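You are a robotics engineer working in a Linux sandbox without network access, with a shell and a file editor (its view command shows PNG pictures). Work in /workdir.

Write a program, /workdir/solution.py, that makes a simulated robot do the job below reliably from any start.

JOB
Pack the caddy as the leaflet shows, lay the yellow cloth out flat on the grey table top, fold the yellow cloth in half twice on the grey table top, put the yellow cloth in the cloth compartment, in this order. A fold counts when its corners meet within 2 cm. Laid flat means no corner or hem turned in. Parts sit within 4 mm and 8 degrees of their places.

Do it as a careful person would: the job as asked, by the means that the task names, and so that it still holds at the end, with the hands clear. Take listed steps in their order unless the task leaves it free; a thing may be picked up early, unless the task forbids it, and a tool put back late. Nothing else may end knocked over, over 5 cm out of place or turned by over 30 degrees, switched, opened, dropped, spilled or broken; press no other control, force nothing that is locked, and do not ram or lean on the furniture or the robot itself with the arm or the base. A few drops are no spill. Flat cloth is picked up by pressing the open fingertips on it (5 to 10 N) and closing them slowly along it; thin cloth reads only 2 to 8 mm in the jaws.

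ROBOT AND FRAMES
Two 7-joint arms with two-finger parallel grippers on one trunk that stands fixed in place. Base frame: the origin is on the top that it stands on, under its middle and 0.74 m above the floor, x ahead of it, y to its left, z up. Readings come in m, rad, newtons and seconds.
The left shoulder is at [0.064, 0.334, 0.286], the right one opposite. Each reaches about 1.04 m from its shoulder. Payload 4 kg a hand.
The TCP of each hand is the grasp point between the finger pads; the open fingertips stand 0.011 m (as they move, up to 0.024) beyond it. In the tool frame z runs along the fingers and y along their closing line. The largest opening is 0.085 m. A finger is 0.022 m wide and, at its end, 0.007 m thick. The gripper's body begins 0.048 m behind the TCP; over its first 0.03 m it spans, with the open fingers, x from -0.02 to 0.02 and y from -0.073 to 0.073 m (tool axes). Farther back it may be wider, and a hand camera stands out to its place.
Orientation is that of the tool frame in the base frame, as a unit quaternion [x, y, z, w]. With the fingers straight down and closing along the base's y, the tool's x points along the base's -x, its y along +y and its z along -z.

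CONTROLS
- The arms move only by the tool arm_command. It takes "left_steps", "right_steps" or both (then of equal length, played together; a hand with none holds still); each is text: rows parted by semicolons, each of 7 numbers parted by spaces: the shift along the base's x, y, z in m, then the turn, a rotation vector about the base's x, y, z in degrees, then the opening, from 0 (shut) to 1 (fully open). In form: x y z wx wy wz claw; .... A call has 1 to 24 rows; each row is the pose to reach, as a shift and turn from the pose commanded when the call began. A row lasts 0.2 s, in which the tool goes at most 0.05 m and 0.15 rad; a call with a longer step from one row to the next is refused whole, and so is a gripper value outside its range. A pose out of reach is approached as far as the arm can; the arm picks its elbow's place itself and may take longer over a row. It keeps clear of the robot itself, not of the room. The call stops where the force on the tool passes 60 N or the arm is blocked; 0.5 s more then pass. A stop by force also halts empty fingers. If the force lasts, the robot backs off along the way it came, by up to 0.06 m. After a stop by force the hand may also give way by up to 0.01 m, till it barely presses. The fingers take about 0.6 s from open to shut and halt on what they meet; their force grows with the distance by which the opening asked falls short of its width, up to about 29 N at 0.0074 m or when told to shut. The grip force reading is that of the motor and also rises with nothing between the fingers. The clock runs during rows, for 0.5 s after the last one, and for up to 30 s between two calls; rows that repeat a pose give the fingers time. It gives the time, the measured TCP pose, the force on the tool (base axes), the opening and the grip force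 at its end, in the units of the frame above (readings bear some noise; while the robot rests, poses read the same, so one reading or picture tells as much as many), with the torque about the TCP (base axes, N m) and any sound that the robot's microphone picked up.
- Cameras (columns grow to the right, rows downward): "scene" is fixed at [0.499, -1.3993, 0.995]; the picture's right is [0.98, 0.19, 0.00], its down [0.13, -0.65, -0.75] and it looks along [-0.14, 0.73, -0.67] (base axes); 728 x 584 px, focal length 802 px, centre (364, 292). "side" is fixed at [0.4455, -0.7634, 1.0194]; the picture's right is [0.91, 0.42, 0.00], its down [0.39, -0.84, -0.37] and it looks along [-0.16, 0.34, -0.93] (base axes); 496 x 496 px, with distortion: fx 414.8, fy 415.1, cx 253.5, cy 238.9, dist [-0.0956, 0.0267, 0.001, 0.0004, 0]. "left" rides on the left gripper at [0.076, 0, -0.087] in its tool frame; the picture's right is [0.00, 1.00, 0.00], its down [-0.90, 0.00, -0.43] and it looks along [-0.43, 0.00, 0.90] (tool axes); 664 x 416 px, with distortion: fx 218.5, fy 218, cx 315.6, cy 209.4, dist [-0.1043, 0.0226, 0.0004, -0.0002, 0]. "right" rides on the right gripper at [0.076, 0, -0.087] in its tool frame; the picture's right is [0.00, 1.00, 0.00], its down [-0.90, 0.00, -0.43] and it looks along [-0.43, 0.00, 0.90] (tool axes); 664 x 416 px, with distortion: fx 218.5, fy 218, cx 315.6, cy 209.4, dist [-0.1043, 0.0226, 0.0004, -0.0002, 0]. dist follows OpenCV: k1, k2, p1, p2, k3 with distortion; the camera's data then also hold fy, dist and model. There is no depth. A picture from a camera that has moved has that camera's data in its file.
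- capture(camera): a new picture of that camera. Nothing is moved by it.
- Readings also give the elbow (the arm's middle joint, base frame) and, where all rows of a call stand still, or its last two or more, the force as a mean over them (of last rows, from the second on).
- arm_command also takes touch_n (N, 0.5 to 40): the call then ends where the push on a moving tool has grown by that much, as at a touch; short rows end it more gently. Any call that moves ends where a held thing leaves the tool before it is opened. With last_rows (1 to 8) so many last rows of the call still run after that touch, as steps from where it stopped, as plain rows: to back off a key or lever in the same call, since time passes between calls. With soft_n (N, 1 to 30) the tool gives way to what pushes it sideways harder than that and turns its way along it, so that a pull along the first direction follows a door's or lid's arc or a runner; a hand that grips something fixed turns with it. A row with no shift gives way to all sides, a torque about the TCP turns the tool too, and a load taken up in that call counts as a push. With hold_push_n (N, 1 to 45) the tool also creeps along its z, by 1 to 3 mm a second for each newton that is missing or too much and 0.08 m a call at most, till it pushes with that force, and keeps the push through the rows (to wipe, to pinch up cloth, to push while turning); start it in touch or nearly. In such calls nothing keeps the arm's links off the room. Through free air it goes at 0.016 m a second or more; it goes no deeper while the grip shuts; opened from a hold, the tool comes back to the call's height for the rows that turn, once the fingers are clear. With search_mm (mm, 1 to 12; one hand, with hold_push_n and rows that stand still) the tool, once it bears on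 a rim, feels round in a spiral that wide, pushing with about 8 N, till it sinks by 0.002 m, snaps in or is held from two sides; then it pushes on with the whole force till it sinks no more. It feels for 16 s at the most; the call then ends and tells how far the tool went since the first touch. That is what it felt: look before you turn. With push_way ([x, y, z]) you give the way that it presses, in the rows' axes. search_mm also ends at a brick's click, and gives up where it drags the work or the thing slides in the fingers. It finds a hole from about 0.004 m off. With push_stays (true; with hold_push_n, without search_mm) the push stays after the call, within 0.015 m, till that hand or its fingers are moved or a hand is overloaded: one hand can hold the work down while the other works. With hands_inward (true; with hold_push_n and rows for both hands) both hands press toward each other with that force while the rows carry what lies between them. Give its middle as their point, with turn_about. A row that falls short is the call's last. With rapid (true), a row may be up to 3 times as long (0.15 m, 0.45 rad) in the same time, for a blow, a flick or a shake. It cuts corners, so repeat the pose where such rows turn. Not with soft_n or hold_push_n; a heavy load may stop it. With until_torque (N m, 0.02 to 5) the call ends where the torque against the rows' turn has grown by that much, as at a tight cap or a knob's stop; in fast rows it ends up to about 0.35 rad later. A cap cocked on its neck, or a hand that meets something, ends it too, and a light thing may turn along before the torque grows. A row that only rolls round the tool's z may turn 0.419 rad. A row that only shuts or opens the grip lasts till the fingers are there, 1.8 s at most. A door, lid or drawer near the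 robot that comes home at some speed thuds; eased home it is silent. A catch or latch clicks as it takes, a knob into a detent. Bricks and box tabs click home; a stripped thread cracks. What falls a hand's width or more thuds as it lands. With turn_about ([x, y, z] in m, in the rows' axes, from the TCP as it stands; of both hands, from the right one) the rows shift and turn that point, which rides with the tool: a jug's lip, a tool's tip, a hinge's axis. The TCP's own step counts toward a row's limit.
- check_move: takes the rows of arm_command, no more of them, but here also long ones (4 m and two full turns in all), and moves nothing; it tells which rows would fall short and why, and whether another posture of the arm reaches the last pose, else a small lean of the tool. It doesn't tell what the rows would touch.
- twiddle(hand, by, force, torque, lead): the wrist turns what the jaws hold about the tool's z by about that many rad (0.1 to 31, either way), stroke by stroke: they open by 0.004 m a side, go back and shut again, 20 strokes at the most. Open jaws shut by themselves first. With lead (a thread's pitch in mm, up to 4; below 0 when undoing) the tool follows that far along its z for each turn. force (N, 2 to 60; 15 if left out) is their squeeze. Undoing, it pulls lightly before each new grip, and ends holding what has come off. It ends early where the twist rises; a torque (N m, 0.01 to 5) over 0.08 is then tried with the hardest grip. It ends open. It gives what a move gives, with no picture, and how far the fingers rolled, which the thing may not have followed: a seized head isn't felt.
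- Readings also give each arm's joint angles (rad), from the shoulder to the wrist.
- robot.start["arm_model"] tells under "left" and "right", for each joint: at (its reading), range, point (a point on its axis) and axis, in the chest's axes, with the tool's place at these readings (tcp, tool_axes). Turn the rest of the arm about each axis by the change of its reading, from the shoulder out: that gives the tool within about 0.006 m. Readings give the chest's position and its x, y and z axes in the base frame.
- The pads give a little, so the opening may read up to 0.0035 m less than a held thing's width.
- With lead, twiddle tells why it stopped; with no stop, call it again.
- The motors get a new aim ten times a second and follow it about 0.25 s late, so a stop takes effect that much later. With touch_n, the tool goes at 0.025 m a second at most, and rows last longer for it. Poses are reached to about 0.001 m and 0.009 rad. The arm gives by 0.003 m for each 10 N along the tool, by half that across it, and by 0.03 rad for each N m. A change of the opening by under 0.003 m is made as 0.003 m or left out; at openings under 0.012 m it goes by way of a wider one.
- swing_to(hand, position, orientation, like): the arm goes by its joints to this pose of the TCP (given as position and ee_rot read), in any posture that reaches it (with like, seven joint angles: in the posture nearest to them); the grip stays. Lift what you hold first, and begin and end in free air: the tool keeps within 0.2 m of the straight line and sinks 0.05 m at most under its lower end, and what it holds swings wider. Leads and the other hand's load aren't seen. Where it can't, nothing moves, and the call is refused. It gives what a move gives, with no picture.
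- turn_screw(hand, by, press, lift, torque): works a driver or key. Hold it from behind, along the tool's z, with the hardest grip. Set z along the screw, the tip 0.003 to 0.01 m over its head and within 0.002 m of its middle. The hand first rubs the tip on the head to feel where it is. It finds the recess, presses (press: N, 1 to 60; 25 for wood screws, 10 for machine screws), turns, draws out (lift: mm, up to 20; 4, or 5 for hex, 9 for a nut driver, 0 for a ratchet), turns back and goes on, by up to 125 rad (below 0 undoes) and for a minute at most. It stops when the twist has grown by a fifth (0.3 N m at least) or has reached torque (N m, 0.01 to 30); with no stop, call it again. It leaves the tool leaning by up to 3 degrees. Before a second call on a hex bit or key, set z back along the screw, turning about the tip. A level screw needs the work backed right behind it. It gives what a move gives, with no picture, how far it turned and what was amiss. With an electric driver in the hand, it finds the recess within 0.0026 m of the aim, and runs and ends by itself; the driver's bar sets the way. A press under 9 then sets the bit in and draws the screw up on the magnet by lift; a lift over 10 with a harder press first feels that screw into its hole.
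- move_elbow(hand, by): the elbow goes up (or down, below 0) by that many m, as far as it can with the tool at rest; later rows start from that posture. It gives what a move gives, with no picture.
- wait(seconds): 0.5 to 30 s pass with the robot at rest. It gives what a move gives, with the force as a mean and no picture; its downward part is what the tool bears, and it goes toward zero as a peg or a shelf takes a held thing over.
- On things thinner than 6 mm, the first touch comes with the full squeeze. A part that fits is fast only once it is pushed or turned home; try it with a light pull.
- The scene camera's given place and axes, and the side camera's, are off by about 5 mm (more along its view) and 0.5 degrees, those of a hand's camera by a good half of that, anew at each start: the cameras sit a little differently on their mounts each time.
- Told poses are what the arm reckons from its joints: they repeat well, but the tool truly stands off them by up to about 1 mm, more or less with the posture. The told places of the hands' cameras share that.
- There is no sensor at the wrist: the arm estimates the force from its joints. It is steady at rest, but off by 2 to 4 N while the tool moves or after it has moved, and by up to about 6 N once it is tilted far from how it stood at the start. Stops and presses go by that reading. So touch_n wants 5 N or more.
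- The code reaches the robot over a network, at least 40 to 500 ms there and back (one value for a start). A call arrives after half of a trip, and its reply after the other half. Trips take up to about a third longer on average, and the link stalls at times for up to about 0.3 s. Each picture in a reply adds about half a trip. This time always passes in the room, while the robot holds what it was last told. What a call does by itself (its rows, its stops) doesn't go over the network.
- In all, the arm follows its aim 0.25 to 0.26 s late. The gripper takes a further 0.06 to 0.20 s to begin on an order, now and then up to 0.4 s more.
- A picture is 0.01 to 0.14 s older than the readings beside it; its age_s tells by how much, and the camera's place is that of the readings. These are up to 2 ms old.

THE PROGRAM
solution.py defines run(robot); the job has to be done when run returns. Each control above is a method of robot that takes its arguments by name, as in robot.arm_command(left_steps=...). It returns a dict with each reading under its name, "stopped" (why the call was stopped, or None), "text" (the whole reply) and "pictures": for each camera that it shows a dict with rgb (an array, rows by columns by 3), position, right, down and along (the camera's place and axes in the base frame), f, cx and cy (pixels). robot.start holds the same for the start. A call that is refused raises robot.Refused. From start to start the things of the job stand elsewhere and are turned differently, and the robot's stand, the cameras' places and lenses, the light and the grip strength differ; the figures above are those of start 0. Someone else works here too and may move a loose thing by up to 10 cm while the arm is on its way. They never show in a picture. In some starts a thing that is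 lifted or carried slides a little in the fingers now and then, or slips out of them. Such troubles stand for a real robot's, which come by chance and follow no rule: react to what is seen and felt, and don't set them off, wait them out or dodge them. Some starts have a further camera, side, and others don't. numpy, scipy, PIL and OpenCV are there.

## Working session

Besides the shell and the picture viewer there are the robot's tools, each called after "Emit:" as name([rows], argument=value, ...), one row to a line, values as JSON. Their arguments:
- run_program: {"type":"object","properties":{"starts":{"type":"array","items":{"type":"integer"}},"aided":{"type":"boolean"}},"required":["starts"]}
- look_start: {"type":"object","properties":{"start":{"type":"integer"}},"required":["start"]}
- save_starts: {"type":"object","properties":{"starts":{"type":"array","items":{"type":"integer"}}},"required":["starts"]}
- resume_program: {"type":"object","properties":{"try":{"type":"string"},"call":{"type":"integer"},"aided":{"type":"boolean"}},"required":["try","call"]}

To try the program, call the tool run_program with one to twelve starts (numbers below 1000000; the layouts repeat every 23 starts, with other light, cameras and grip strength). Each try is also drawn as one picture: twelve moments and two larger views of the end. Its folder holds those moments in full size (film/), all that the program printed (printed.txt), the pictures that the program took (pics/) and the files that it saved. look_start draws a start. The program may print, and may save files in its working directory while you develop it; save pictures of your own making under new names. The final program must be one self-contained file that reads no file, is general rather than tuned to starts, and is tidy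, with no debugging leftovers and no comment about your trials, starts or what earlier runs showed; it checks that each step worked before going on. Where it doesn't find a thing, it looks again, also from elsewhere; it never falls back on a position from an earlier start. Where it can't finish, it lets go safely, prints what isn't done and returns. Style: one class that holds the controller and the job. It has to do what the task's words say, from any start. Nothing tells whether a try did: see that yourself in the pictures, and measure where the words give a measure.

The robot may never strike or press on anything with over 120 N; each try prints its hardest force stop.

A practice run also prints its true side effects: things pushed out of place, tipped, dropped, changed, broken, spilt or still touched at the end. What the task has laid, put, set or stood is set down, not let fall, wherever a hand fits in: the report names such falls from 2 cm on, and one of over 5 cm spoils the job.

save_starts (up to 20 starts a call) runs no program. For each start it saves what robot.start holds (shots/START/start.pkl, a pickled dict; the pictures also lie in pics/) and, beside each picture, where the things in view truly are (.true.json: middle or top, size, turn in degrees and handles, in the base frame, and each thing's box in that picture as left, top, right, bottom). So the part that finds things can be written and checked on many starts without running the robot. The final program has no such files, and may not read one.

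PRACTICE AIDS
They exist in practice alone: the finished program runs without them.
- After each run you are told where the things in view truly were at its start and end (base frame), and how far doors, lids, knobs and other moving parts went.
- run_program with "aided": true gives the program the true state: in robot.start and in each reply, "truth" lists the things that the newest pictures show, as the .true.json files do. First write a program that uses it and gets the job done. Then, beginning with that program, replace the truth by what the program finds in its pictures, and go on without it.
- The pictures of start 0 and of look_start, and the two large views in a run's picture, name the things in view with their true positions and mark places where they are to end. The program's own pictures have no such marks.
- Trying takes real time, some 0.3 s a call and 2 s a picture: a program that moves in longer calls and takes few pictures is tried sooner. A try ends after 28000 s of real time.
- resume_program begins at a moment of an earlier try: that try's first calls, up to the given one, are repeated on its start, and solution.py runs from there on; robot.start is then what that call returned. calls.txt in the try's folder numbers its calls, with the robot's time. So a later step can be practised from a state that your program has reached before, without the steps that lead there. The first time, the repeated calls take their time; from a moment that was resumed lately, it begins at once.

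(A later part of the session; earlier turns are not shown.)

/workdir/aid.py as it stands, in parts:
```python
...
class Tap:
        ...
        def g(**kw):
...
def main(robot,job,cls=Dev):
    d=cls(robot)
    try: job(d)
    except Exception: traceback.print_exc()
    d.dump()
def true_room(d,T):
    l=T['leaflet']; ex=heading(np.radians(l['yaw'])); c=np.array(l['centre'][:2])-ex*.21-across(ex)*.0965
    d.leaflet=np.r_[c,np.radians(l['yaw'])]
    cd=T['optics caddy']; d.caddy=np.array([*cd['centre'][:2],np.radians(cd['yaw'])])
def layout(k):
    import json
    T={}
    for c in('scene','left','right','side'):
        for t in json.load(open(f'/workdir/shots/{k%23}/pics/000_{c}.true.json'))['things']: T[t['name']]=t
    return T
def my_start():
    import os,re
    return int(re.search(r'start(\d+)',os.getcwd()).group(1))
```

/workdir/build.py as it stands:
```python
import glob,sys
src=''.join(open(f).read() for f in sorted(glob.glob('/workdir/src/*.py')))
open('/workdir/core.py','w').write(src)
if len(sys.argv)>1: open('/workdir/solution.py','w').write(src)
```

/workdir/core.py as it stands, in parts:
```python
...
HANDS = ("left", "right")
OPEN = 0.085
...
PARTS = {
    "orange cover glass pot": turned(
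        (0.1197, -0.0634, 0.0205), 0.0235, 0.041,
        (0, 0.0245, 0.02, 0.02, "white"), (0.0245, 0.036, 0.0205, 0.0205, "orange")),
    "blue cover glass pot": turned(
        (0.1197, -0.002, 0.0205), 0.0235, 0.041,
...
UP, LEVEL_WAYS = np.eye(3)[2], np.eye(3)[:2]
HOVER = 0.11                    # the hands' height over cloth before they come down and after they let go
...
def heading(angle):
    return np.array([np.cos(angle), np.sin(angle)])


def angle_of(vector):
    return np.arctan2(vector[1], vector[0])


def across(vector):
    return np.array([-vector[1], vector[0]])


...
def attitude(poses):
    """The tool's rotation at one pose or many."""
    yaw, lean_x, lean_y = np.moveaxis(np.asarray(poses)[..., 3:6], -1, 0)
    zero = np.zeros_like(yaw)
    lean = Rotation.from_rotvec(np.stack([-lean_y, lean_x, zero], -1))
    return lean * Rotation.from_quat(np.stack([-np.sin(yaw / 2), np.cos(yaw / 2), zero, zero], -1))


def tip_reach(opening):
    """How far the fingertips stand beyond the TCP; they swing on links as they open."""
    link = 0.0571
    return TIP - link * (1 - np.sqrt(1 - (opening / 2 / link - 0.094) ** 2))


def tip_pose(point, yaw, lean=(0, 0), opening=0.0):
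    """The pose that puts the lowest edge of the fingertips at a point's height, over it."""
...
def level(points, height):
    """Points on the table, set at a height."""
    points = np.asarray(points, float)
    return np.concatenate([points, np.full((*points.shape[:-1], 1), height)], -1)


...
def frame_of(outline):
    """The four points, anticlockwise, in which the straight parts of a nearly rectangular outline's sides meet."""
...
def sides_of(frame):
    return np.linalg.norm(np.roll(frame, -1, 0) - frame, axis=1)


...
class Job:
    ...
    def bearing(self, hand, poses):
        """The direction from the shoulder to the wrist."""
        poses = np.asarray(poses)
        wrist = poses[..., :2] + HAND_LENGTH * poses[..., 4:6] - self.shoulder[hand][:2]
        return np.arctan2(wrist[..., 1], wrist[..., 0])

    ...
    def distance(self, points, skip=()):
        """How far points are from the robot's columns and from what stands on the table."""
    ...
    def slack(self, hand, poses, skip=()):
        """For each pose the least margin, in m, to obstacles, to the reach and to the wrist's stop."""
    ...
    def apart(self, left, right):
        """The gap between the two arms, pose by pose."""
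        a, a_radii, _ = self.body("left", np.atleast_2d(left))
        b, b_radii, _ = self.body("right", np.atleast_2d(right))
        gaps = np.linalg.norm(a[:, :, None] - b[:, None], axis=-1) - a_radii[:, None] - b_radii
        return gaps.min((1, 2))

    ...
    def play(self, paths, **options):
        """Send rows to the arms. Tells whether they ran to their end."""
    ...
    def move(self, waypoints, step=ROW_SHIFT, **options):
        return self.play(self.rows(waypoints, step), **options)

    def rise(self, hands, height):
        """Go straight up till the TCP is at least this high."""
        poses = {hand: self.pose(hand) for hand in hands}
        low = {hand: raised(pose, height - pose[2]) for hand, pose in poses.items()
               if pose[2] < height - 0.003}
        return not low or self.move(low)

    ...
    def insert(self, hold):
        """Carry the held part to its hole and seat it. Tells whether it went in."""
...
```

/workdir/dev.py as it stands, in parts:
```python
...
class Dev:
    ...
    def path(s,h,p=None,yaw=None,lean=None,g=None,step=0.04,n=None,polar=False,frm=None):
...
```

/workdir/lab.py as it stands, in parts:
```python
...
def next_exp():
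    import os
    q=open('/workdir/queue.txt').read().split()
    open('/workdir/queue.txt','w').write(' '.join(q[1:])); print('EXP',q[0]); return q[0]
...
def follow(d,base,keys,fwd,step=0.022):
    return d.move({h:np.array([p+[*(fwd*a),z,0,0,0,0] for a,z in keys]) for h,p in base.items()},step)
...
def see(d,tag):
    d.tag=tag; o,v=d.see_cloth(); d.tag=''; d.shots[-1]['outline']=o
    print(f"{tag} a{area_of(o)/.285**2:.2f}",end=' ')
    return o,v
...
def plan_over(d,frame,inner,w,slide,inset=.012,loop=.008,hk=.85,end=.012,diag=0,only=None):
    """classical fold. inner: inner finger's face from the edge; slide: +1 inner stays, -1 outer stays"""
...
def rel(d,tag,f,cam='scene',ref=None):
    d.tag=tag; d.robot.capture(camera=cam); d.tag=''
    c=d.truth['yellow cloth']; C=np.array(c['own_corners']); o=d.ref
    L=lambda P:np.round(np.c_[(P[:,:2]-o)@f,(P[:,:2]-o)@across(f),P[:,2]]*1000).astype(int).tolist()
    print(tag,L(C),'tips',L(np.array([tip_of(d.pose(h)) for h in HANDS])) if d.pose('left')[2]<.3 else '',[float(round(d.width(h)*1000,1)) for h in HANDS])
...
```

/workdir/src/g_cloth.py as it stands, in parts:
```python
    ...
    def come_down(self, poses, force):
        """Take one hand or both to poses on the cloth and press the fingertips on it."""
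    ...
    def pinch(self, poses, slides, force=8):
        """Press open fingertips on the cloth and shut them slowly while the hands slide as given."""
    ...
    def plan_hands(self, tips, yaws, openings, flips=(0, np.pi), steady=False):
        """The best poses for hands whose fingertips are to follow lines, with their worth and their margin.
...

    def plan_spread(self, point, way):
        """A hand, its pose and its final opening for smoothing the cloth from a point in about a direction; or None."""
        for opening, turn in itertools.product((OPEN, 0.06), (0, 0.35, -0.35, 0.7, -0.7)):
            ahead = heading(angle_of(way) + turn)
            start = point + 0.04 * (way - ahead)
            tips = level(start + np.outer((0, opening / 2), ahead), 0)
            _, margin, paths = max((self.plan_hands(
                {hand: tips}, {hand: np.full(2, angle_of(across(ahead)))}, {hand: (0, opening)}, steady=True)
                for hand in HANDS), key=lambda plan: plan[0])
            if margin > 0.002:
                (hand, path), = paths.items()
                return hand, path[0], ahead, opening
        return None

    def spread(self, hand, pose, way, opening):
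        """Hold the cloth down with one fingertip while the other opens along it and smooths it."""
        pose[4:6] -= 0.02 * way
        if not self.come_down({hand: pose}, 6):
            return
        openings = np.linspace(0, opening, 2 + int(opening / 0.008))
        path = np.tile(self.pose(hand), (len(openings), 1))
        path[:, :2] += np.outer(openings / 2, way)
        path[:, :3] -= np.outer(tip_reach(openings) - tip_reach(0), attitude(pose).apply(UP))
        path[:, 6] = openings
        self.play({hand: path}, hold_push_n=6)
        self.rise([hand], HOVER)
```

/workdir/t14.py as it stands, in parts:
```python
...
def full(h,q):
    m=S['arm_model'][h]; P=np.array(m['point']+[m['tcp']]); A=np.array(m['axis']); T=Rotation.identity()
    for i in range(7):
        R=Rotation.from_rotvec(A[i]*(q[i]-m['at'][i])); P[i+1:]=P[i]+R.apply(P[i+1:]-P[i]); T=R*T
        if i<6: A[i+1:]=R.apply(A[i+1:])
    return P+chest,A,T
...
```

View /workdir/v/a.png

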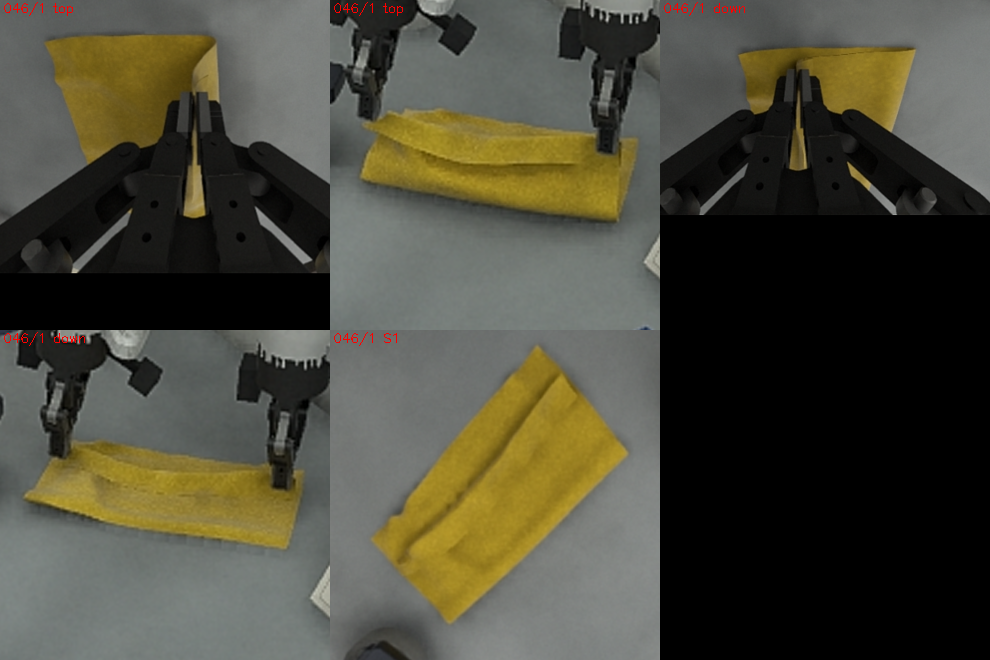

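Emit:
resume_program(try="012_start1", call=65, aided=true)

```text
start 1: the program ran to its end; ended at 145 s after 27 calls; force stops 0; side effects: none; picture: runs/047_start1/film.png
truly, at the start (base frame, m): optics caddy middle [0.478, -0.413, 0.014], turned -44.0 degrees; air blower middle [0.458, -0.642, 0.049], turned -95.0 degrees; lens cleaner bottle middle [0.391, -0.681, 0.044], turned -72.0 degrees; swab tube middle [0.394, -0.546, 0.04], turned 126.0 degrees; lens brush middle [0.202, -0.426, 0.037], turned -111.0 degrees; magnifying loupe middle [0.222, -0.365, 0.022], turned 23.0 degrees; blue cover glass pot middle [0.315, -0.522, 0.018], turned 127.0 degrees; orange cover glass pot middle [0.558, -0.744, 0.018], turned -14.0 degrees; yellow cloth middle [0.204, -0.168, 0.019], its own corners [[0.109, -0.147, 0.001], [0.204, -0.171, 0.001], [0.333, -0.166, 0.001], [0.2, -0.229, 0.001]], 21% lying open; grey table top top [0.354, -0.212, 0.0], turned -45.0 degrees; cloth compartment top [0.433, -0.37, 0.006], turned -44.0 degrees; leaflet middle [0.634, -0.201, 0.133], turned -47.0 degrees
truly, at the end (base frame, m): optics caddy middle [0.478, -0.413, 0.014], turned -44.0 degrees; air blower middle [0.458, -0.642, 0.049], turned -95.0 degrees; lens cleaner bottle middle [0.391, -0.681, 0.044], turned -72.0 degrees; swab tube middle [0.394, -0.546, 0.04], turned 126.0 degrees; lens brush middle [0.202, -0.426, 0.037], turned -111.0 degrees; magnifying loupe middle [0.222, -0.365, 0.022], turned 23.0 degrees; blue cover glass pot middle [0.315, -0.522, 0.018], turned 127.0 degrees; orange cover glass pot middle [0.558, -0.744, 0.018], turned -14.0 degrees; yellow cloth middle [0.248, 0.042, 0.003], its own corners [[0.117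, 0.111, 0.003], [0.112, 0.116, 0.001], [0.389, 0.11, 0.005], [0.377, 0.101, 0.009]], 51% lying open; grey table top top [0.354, -0.212, 0.0], turned -45.0 degrees; cloth compartment top [0.433, -0.37, 0.006], turned -44.0 degrees
EXP B
S0 a0.97 margin 0.026 [0.031 1.   ] [array([ 3.11, -0.  ,  0.  ]), array([ 3.11,  0.15, -0.  ])]
flat [[-141, 138, 6], [142, 130, 1], [144, -136, 3], [-140, -144, 4]] tips  [40.0, 85.2]
pinched [[-117, 123, 14], [140, 129, 1], [141, -145, 5], [-114, -136, 13]] tips [[-118, 130, 3], [-114, -130, 2]] [1.6, 1.9]
top [[-5, 121, 109], [140, 129, 1], [142, -145, 5], [-3, -133, 106]] tips [[-6, 127, 98], [-3, -127, 96]] [1.6, 1.9]
down [[107, 118, 25], [141, 131, 1], [142, -145, 5], [110, -132, 23]] tips [[107, 124, 14], [110, -126, 12]] [1.6, 1.9]
off [[136, 127, 3], [141, 132, 1], [143, -145, 5], [134, -133, 9]] tips [[107, 124, 87], [110, -125, 87]] [29.5, 30.0]
S1 a0.50 end [[136, 127, 3], [141, 132, 1], [143, -145, 5], [134, -133, 9]] tips  [29.5, 84.8]
[291. 141. 280. 142.]
```

Emit:
resume_program(try="012_start1", call=65, aided=true)

```text
start 1: the program ran to its end; ended at 140 s after 25 calls; force stops 0; side effects: none; picture: runs/048_start1/film.png
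truly, at the start (base frame, m): optics caddy middle [0.478, -0.413, 0.014], turned -44.0 degrees; air blower middle [0.458, -0.642, 0.049], turned -95.0 degrees; lens cleaner bottle middle [0.391, -0.681, 0.044], turned -72.0 degrees; swab tube middle [0.394, -0.546, 0.04], turned 126.0 degrees; lens brush middle [0.202, -0.426, 0.037], turned -111.0 degrees; magnifying loupe middle [0.222, -0.365, 0.022], turned 23.0 degrees; blue cover glass pot middle [0.315, -0.522, 0.018], turned 127.0 degrees; orange cover glass pot middle [0.558, -0.744, 0.018], turned -14.0 degrees; yellow cloth middle [0.204, -0.168, 0.019], its own corners [[0.109, -0.147, 0.001], [0.204, -0.171, 0.001], [0.333, -0.166, 0.001], [0.2, -0.229, 0.001]], 21% lying open; grey table top top [0.354, -0.212, 0.0], turned -45.0 degrees; cloth compartment top [0.433, -0.37, 0.006], turned -44.0 degrees; leaflet middle [0.634, -0.201, 0.133], turned -47.0 degrees
truly, at the end (base frame, m): optics caddy middle [0.478, -0.413, 0.014], turned -44.0 degrees; air blower middle [0.458, -0.642, 0.049], turned -95.0 degrees; lens cleaner bottle middle [0.391, -0.681, 0.044], turned -72.0 degrees; swab tube middle [0.394, -0.546, 0.04], turned 126.0 degrees; lens brush middle [0.202, -0.426, 0.037], turned -111.0 degrees; magnifying loupe middle [0.222, -0.365, 0.022], turned 23.0 degrees; blue cover glass pot middle [0.315, -0.522, 0.018], turned 127.0 degrees; orange cover glass pot middle [0.558, -0.744, 0.018], turned -14.0 degrees; yellow cloth middle [0.245, 0.005, 0.003], its own corners [[0.109, 0.065, 0.014], [0.112, 0.087, 0.001], [0.388, 0.08, 0.005], [0.376, 0.045, 0.02]], 54% lying open; grey table top top [0.354, -0.212, 0.0], turned -45.0 degrees; cloth compartment top [0.433, -0.37, 0.006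], turned -44.0 degrees
EXP C
S0 a0.97 margin 0.03 [0.032 1.   ] [array([ 3.11, -0.  ,  0.  ]), array([ 3.11,  0.15, -0.  ])]
flat [[-141, 138, 6], [142, 130, 1], [144, -136, 3], [-140, -144, 4]] tips  [40.0, 85.2]
pinched [[-153, 133, 12], [112, 131, 1], [111, -146, 5], [-145, -139, 5]] tips [[-149, 129, 3], [-145, -129, 2]] [8.4, 1.9]
top [[-42, 130, 104], [112, 131, 1], [112, -146, 5], [-37, -137, 96]] tips [[-39, 127, 95], [-37, -128, 93]] [8.4, 1.9]
down [[67, 128, 22], [112, 131, 1], [113, -145, 5], [73, -134, 14]] tips [[70, 124, 14], [73, -125, 11]] [8.4, 1.9]
off [[90, 134, 14], [112, 131, 1], [113, -145, 5], [78, -134, 20]] tips [[69, 124, 87], [73, -124, 87]] [29.5, 30.0]
S1 a0.53 end [[90, 134, 14], [112, 131, 1], [113, -145, 5], [78, -134, 20]] tips  [29.5, 85.2]
[293. 149. 282. 153.]
```

Emit:
resume_program(try="012_start1", call=65, aided=true)

```text
start 1: the program ran to its end; ended at 150 s after 27 calls; force stops 0; side effects: none; picture: runs/049_start1/film.png
truly, at the start (base frame, m): optics caddy middle [0.478, -0.413, 0.014], turned -44.0 degrees; air blower middle [0.458, -0.642, 0.049], turned -95.0 degrees; lens cleaner bottle middle [0.391, -0.681, 0.044], turned -72.0 degrees; swab tube middle [0.394, -0.546, 0.04], turned 126.0 degrees; lens brush middle [0.202, -0.426, 0.037], turned -111.0 degrees; magnifying loupe middle [0.222, -0.365, 0.022], turned 23.0 degrees; blue cover glass pot middle [0.315, -0.522, 0.018], turned 127.0 degrees; orange cover glass pot middle [0.558, -0.744, 0.018], turned -14.0 degrees; yellow cloth middle [0.204, -0.168, 0.019], its own corners [[0.109, -0.147, 0.001], [0.204, -0.171, 0.001], [0.333, -0.166, 0.001], [0.2, -0.229, 0.001]], 21% lying open; grey table top top [0.354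, -0.212, 0.0], turned -45.0 degrees; cloth compartment top [0.433, -0.37, 0.006], turned -44.0 degrees; leaflet middle [0.634, -0.201, 0.133], turned -47.0 degrees
truly, at the end (base frame, m): optics caddy middle [0.478, -0.413, 0.014], turned -44.0 degrees; air blower middle [0.458, -0.642, 0.049], turned -95.0 degrees; lens cleaner bottle middle [0.391, -0.681, 0.044], turned -72.0 degrees; swab tube middle [0.394, -0.546, 0.04], turned 126.0 degrees; lens brush middle [0.202, -0.426, 0.037], turned -111.0 degrees; magnifying loupe middle [0.222, -0.365, 0.022], turned 23.0 degrees; blue cover glass pot middle [0.315, -0.522, 0.018], turned 127.0 degrees; orange cover glass pot middle [0.558, -0.744, 0.018], turned -14.0 degrees; yellow cloth middle [0.247, 0.025, 0.002], its own corners [[0.107, 0.079, 0.006], [0.113, 0.108, 0.001], [0.388, 0.107, 0.005], [0.383, 0.082, 0.012]], 55% lying open; grey table top top [0.354, -0.212, 0.0], turned -45.0 degrees; cloth compartment top [0.433, -0.37, 0.006], turned -44.0 degrees
EXP D
S0 a0.97 margin 0.029 [0.031 1.   ] [array([ 3.11, -0.  ,  0.  ]), array([ 3.11,  0.15, -0.  ])]
flat [[-141, 138, 6], [142, 130, 1], [144, -136, 3], [-140, -144, 4]] tips  [40.0, 85.2]
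pinched [[-143, 137, 3], [133, 132, 1], [135, -145, 5], [-138, -142, 13]] tips [[-142, 129, 3], [-137, -129, 5]] [0.8, 2.4]
top [[-19, 136, 105], [133, 131, 1], [136, -145, 5], [-19, -139, 109]] tips [[-20, 127, 106], [-19, -127, 100]] [0.8, 1.6]
down [[103, 133, 13], [132, 131, 1], [140, -144, 5], [104, -137, 20]] tips [[101, 124, 13], [104, -125, 12]] [0.8, 1.6]
off [[104, 136, 6], [133, 131, 1], [140, -144, 5], [115, -140, 12]] tips [[100, 124, 87], [104, -125, 87]] [30.0, 29.5]
S1 a0.54 end [[104, 136, 6], [133, 131, 1], [140, -144, 5], [115, -140, 12]] tips  [30.0, 85.2]
[154. 292. 155. 282.]
```

```bash
cd /workdir && python3 pv.py 047,048,049 'pinched|off|S1' right 330 3 .17; grep -v cap runs/047_start1/log.txt | cut -c1-110 | sed -n 6,16p
```

```text
[6]  t=116 rt=3 r n=4 p=[0.365, -0.1638, 0.0267] F=[-1.3, 1.3, 1.4] w=0.0343 g=0.0 q=[0.7, 0.6, 0.2, 2.2, -0.4
[7]  t=116 rt=4 l n=2 p=[0.1094, -0.1601, 0.0257] F=[4.2, 1.0, 9.0] w=0.0343 g=0.5 q=[1.5, 0.8, 0.2, 1.7, -0.5
[7]  t=116 rt=4 r n=2 p=[0.3651, -0.1632, 0.0242] F=[-0.3, 1.2, 3.7] w=0.0343 g=0.4 q=[0.7, 0.6, 0.2, 2.2, -0.
[8]  t=119 rt=8 l n=8 p=[0.1099, -0.1451, 0.0265] F=[2.5, -2.6, 7.0] w=0.0016 g=17.9 q=[1.5, 0.8, 0.2, 1.7, -0
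[8]  t=119 rt=8 r n=8 p=[0.3661, -0.1476, 0.0251] F=[-0.7, -2.0, 8.1] w=0.0019 g=16.4 q=[0.7, 0.6, 0.2, 2.2, -
[9]  t=120 rt=3 l n=2 p=[0.1096, -0.1425, 0.0264] F=[2.4, -0.4, 0.5] w=0.0016 g=17.7 q=[1.5, 0.8, 0.2, 1.7, -0
[9]  t=120 rt=3 r n=2 p=[0.3658, -0.1466, 0.0261] F=[-1.4, 0.5, 0.5] w=0.0019 g=17.0 q=[0.7, 0.6, 0.2, 2.2, -0
[11]  t=122 rt=9 l n=9 p=[0.1163, -0.0307, 0.1213] F=[3.5, -0.3, -1.3] w=0.0016 g=18.4 q=[1.5, 0.4, 0.3, 2.0, 
[11]  t=122 rt=9 r n=9 p=[0.3665, -0.0353, 0.1195] F=[-2.4, -0.3, 0.9] w=0.0019 g=16.6 q=[1.0, 0.5, 0.4, 1.9, 
[14]  t=125 rt=9 l n=9 p=[0.1223, 0.0824, 0.0375] F=[2.5, -0.5, 1.4] w=0.0016 g=17.9 q=[1.2, 0.5, 0.1, 2.4, -0
[14]  t=125 rt=9 r n=9 p=[0.3686, 0.0773, 0.0357] F=[-1.2, 2.3, 2.3] w=0.0019 g=16.9 q=[1.1, 0.8, 0.3, 1.6, -0
```

View /workdir/v/a.png

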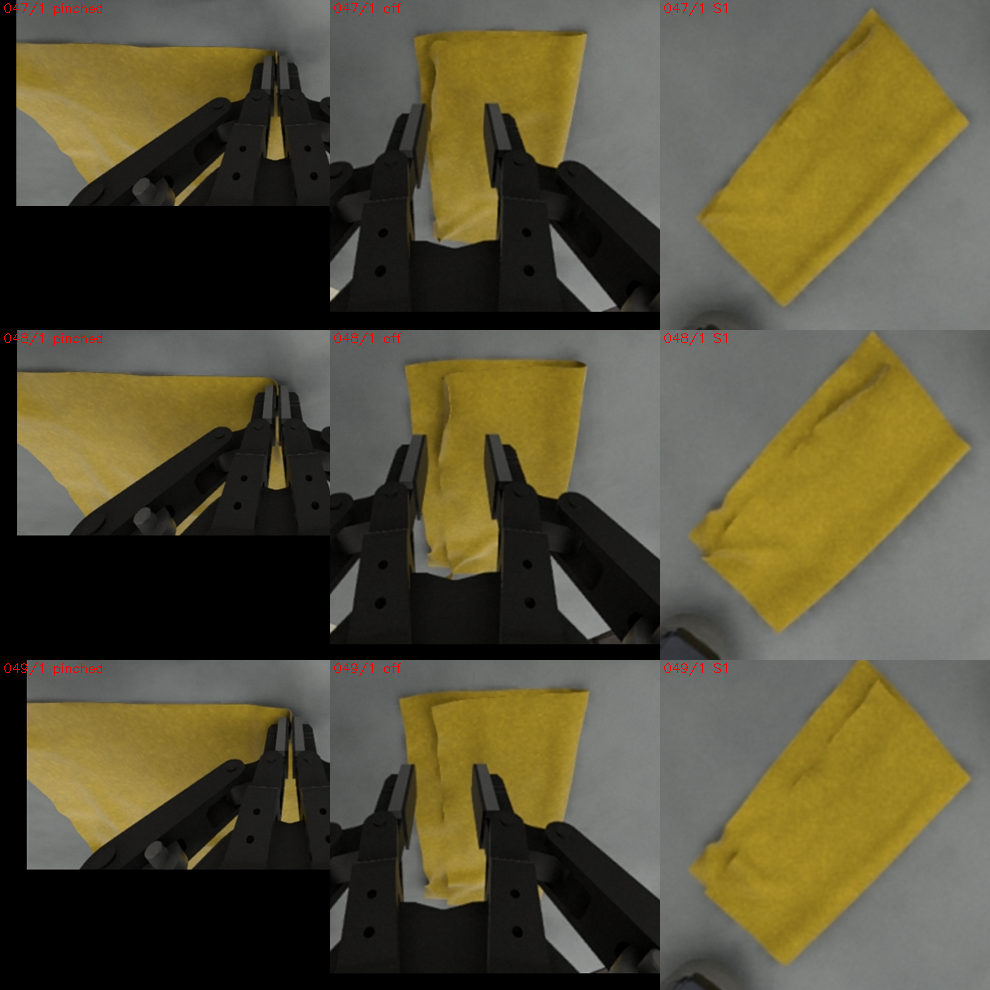

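```bash
cd /workdir && python3 - <<'E'
s=open('src/g_cloth.py').read()
old=s[s.index("    def plan_spread"):]
new='''    def plan_spread(self, point, way):
        """A hand's pose, a way and a final opening for smoothing the cloth from a point in about a direction; or None."""
        for opening, turn in itertools.product((OPEN, 0.06), (0, 0.35, -0.35, 0.7, -0.7)):
            ahead = heading(angle_of(way) + turn)
            start = point + 0.04 * (way - ahead)
            tips = level(start + np.outer((0, opening / 2), ahead), 0)
            _, margin, paths = max((self.plan_hands(
                {hand: tips}, {hand: np.full(2, angle_of(across(ahead)))}, {hand: (0, opening)}, steady=True)
                for hand in HANDS), key=lambda plan: plan[0])
            if margin > 0.002:
                return {hand: path[0] for hand, path in paths.items()}, ahead, opening
        return None

    def spread(self, poses, way, opening):
        """Hold the cloth down with one fingertip of a hand while the other opens along it and smooths it."""
        poses = {hand: pose - np.r_[0, 0, 0, 0, 0.02 * way, 0] for hand, pose in poses.items()}
        if not self.come_down(poses, 6):
            return
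        openings = np.linspace(0, opening, 2 + int(opening / 0.008))
        paths = {}
        for hand, pose in poses.items():
            paths[hand] = np.tile(self.pose(hand), (len(openings), 1))
            paths[hand][:, :2] += np.outer(openings / 2, way)
            paths[hand][:, :3] -= np.outer(tip_reach(openings) - tip_reach(0), attitude(pose).apply(UP))
            paths[hand][:, 6] = openings
        self.play(paths, hold_push_n=6)
        self.rise(list(poses), HOVER)
'''
open('src/g_cloth.py','w').write(s.replace(old,new))
E
python3 build.py; cat >> lab.py <<'E'
def over(d,fr,name,inner=.025,w=.034,slide=1,wipe=True,cam=False,**k):
    d.ref=fr.mean(0)
    sc,m,plan=plan_over(d,fr,inner,w,slide,**k); f=plan['forward']; print(name,'margin',round(m,3),np.round(f,2),[round(float(np.hypot(*p[0][4:6])),2) for p in plan['paths'].values()])
    rel(d,' flat',f)
    d.pinch({h:p[0] for h,p in plan['paths'].items()},{h:g.slide for h,g in plan['grips'].items()})
    d.follow(plan,slice(1,4),.02); rel(d,' top',f)
    d.follow(plan,slice(4,None),.02)
    ends={h:d.pose(h) for h in HANDS}
    d.move({h:[p+np.r_[f*o/2,0,0,0,0,o] for o in (.012,.024,.024)] for h,p in ends.items()}); d.rise(HANDS,HOVER)
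    rel(d,' off',f,'right')
    if wipe:
        d.spread({h:p[-1]+np.r_[-.025*f,-k.get('end',.012),0,0,0,0] for h,p in plan['paths'].items()},f,.06)
    d.cloth=(d.ref+.07*f)[None]
    o,v=see(d,name); rel(d,'end',f); print(np.round(sides_of(frame_of(o))*1000),'call',d.robot.n); d.crease=-f
    return o
E
cat > solution.py <<'E'
import sys; sys.path.insert(0,'/workdir')
from lab import *
V=dict(A=(.041,.034,1),B=(.025,.034,1),C=(.028,.034,-1),D=(.018,.028,1))
def job(d):
    true_room(d,layout(my_start())); d.cloth=np.array([[.23,-.02]]); x=next_exp()
    o,v=see(d,'S0')
    o=over(d,frame_of(o),'S1',*V[x[0]],end=.007)
    o=over(d,frame_of(o),'S2',*V[x[1]],end=.011,inset=.015,loop=.012)
def run(robot): main(robot,job)
E
echo BB > queue.txt; SKIP=1 python3 dryrun.py 1 041/1:6 R:.281,.281,-3 R:.281,.143,-3 R:.143,.143,-3 | cut -c1-150; echo BB AA DB > queue.txt
```

```text
EXP BB
S0 a0.97 S1 margin 0.023 [0.05 1.  ] [0.15, 0.45]
 flat [[-153, 103, 1], [-172, 7, 1], [-160, -122, 1], [-230, 8, 1]] tips  [85.0, 85.0]
 top [[-153, 103, 1], [-172, 7, 1], [-160, -122, 1], [-230, 8, 1]] tips [[-4, 129, 100], [-4, -129, 96]] [2.0, 2.0]
 off [[-153, 103, 1], [-172, 7, 1], [-160, -122, 1], [-230, 8, 1]] tips [[119, 128, 89], [119, -129, 87]] [24.0, 24.0]
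S1 a0.49 end [[-153, 103, 1], [-172, 7, 1], [-160, -122, 1], [-230, 8, 1]] tips  [60.0, 60.0]
[281. 143. 281. 143.] call 24
S2 margin -0.061 [-1.    0.05] [0.0, 0.0]
 flat [[103, 153, 1], [7, 172, 1], [-122, 160, 1], [8, 230, 1]] tips  [60.0, 60.0]
 top [[103, 153, 1], [7, 172, 1], [-122, 160, 1], [8, 230, 1]] tips [[-6, -57, 93], [-6, 57, 93]] [2.0, 2.0]
 off [[103, 153, 1], [7, 172, 1], [-122, 160, 1], [8, 230, 1]] tips [[115, -57, 86], [116, 57, 86]] [24.0, 24.0]
S2 a0.25 end [[103, 153, 1], [7, 172, 1], [-122, 160, 1], [8, 230, 1]] tips  [24.0, 24.0]
[143. 143. 143. 143.] call 39
```

```bash
cd /workdir && cat t20.py; cat off.py | head -40; cat dry.py
```

```text
from off import *
from aid import true_room
rng=np.random.default_rng(0)
rect=lambda c,t,w,h:evenly(placed(np.r_[c,t],np.array([(1,1),(-1,1),(-1,-1),(1,-1)])*(w/2,h/2)),.002)
for k in range(0,23,int(sys.argv[1])):
    J=job(k); true_room(J,layout(k)); J.FOLD_DRAGS=(.03,.06); J.packed=list(PARTS)
    c=np.array([.21,-.01])+rng.normal(0,(.02,.02)); a=rng.uniform(-.35,.35); t=time.time()
    p=J.plan_fold(rect(c,a,.281,.281),.034,.012,.002)
    D=lambda p:f"m{p['margin']*1000:.0f} f{np.degrees(angle_of(p['forward'])):.0f} t{np.degrees(p['turned']):.0f} d{p['drag']} {np.round(p['place'],2)} lean{[round(float(np.hypot(*q[0,4:6])),2) for q in p['paths'].values()]}" if p else 'NONE'
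    print(k,np.round(c,2),round(np.degrees(a)),D(p),f'{time.time()-t:.1f}s',end=' | '); t=time.time()
    if p:
        p=J.plan_fold(rect(p['place']-p['forward']*.055,angle_of(p['forward']),.143,.281),.06,.014,.004); print(D(p),f'{time.time()-t:.1f}s')
"""offline helpers"""
import pickle,glob,sys,time
from core import *
import core
from mont import montage,save
np.set_printoptions(precision=4,suppress=True,linewidth=200)
class Fake:
    def __init__(s,k): s.start=pickle.load(open(f'/workdir/shots/{k%23}/start.pkl','rb'))
def job(k=0): return Job(Fake(k))
def shots(run): return pickle.load(open(glob.glob(f'/workdir/runs/{run}')[0]+'/shots.pkl','rb'))
def tr(s): return {a['name']:a for a in s['truth'] or []}
from aid import layout
np.set_printoptions(precision=4,suppress=True,linewidth=200)
def view(j,s):
    j.state=s['read']; return j.view_of(s['pic'],s['cam'])
from off import *
class R:
    class Refused(Exception): pass
    def __init__(s,j): s.j=j
    def arm_command(s,**k):
        j=s.j; st=dict(j.state)
        for h in HANDS:
            if h+'_steps' in k:
                T=np.array([r.split() for r in k[h+'_steps'].split(';')],float); assert len(T)<=24
                assert np.linalg.norm(np.diff(np.r_[np.zeros((1,3)),T[:,:3]],axis=0),axis=1).max()<(.15 if k.get('rapid') else .05)
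                r=T[-1]; st[h+'_position']=list(st[h+'_position']+r[:3]); st[h+'_ee_rot']=list((Rotation.from_rotvec(r[3:6],degrees=True)*Rotation.from_quat(st[h+'_ee_rot'])).as_quat()); st[h+'_width']=max(r[6]*.085,.002)
                st[h+'_elbow']=j.elbows(h,np.array(st[h+'_position'])-Rotation.from_quat(st[h+'_ee_rot']).apply([0,0,.31]))
        st['stopped']=None; return st
    def swing_to(s,**k): return s.j.state
    move_elbow=wait=swing_to
```

```bash
cd /workdir && cat > t21.py <<'E'
from off import *
from aid import true_room
half=float(sys.argv[1]); P=np.array(eval(sys.argv[2]))
C=np.array(list(itertools.product(np.arange(.12,.36,.02),np.arange(-.2,.21,.02))))
A=np.radians(np.arange(0,180,15))
tot=[]
for k in range(0,23,int(sys.argv[3])):
    J=job(k); true_room(J,layout(k)); J.packed=list(PARTS); M=np.full((len(A),len(C)),-1.)
    for ia,a in enumerate(A):
        f=heading(a); n=across(f)
        rim=np.array([s*(half+.012)*n+t*.142*f for s in(-1,0,1) for t in np.linspace(-1,1,5)])
        room=J.distance(level(C[:,None]+rim,0.)).min(1)
        for hands in(HANDS,HANDS[::-1]):
            opts=[]
            for h,s in zip(hands,(1,-1)):
                o=[]
                for flip in(0,np.pi):
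                    for p in P:
                        yaw=angle_of(n)+flip
                        q=np.array([tip_pose([*(s*half*n+t*f),z],yaw,heading(yaw)*p,w) for t,z,w in((-.134,0,.034),(0,.1,0),(.134,0,.034))])
                        Q=q[None]+np.c_[C,np.zeros((len(C),5))][:,None]
                        Q[...,3]-=2*np.pi*np.floor((Q[:,:1,3]-J.bearing(h,Q[:,:1]))/(2*np.pi))
                        o.append((J.slack(h,Q.reshape(-1,7)).reshape(-1,3).min(1),Q))
                opts.append(o)
            for (s1,Q1),(s2,Q2) in itertools.product(*opts):
                m=np.minimum(np.minimum(s1,s2),room); g=np.flatnonzero(m>np.maximum(M[ia],-.01))
                if len(g):
                    l,r=(Q1,Q2) if hands==HANDS else (Q2,Q1)
                    M[ia,g]=np.maximum(M[ia,g],np.minimum(m[g],J.apart(l[g].reshape(-1,7),r[g].reshape(-1,7)).reshape(-1,3).min(1)))
    ia,ic=np.unravel_index(M.argmax(),M.shape)
    print(k,f'best {M.max()*1000:.0f} at {np.degrees(A[ia]):.0f} {C[ic]} count>5mm by angle',(M>.005).sum(1)); tot.append(M)
m=np.min(tot,0); ia,ic=np.unravel_index(m.argmax(),m.shape); print('all',m.max(),np.degrees(A[ia]),C[ic])
E
(python3 t21.py .057 '[-.3,-.15,0,.15,.3]' 2 > /tmp/a.txt &  python3 t21.py .129 '[-.15,0,.15]' 2 > /tmp/b.txt; wait); cat /tmp/a.txt /tmp/b.txt
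```

```text
0 best 29 at 90 [ 0.28 -0.1 ] count>5mm by angle [ 0  0  0  8 29 72 67 61 30  6  1  0]
2 best 26 at 90 [ 0.24 -0.08] count>5mm by angle [ 0  0  0  0  5 38 53 65 42  6  0  0]
4 best 26 at 105 [ 0.3 -0.1] count>5mm by angle [ 0  0  0  0  0 24 45 58 33 10  0  0]
6 best 26 at 105 [ 0.26 -0.16] count>5mm by angle [ 0  0  0  0 12 45 56 61 37  3  0  0]
8 best 34 at 90 [ 0.3  -0.12] count>5mm by angle [ 0  0  0 11 37 74 74 74 53 17  2  0]
10 best 21 at 90 [ 0.2  -0.06] count>5mm by angle [ 0  0  0  0  0 13 33 13  2  1  0  0]
12 best 26 at 90 [ 0.22 -0.06] count>5mm by angle [ 0  0  0  0  0 22 41 54 34  6  0  0]
14 best 21 at 90 [ 0.2  -0.06] count>5mm by angle [ 0  0  0  0  0  9 28 14  8  0  0  0]
16 best 26 at 90 [ 0.24 -0.08] count>5mm by angle [ 0  0  0  3 21 65 63 51 20  0  0  0]
18 best 26 at 90 [ 0.24 -0.06] count>5mm by angle [ 0  0  0  0  2 32 50 47 19  2  0  0]
20 best 34 at 90 [ 0.3  -0.12] count>5mm by angle [ 0  0  0  6 27 69 82 81 51  8  0  0]
22 best 26 at 120 [ 0.24 -0.14] count>5mm by angle [ 0  0  0  0  0  9 32 39 25  5  0  0]
all 0.01267709346902992 90.0 [ 0.2  -0.06]
0 best 38 at 75 [ 0.28 -0.06] count>5mm by angle [ 2  1  0  5 15 22 21  9  5  3  9  9]
2 best 22 at 120 [ 0.26 -0.18] count>5mm by angle [ 2  0  0  0  0  3 11  4  7  0  0  0]
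4 best 17 at 90 [ 0.22 -0.06] count>5mm by angle [2 0 0 0 0 1 7 1 4 0 0 0]
6 best 21 at 90 [ 0.24 -0.06] count>5mm by angle [ 2  0  0  0  2  6 12  6  8  0  0  1]
8 best 39 at 90 [ 0.26 -0.08] count>5mm by angle [ 5  1  0  7 20 28 28 20 13  7 13 11]
10 best 7 at 90 [0.2  0.06] count>5mm by angle [1 0 0 0 0 0 1 0 1 0 0 0]
12 best 14 at 120 [ 0.26 -0.18] count>5mm by angle [2 0 0 0 0 1 6 0 4 0 0 0]
14 best 7 at 90 [ 0.2  -0.06] count>5mm by angle [0 0 0 0 0 0 1 0 0 0 0 0]
16 best 29 at 90 [ 0.24 -0.06] count>5mm by angle [ 2  1  0  2 10 17 15  5  2  0  1  7]
18 best 20 at 90 [ 0.24 -0.08] count>5mm by angle [ 3  0  0  0  0  3 11  1  2  0  0  0]
20 best 38 at 75 [ 0.28 -0.06] count>5mm by angle [ 3  1  0  3 14 26 28 23 15  1  5  9]
22 best 14 at 90 [ 0.22 -0.06] count>5mm by angle [0 0 0 0 0 0 3 0 2 0 0 0]
all 0.0030725376782382123 90.0 [ 0.2  -0.06]
```

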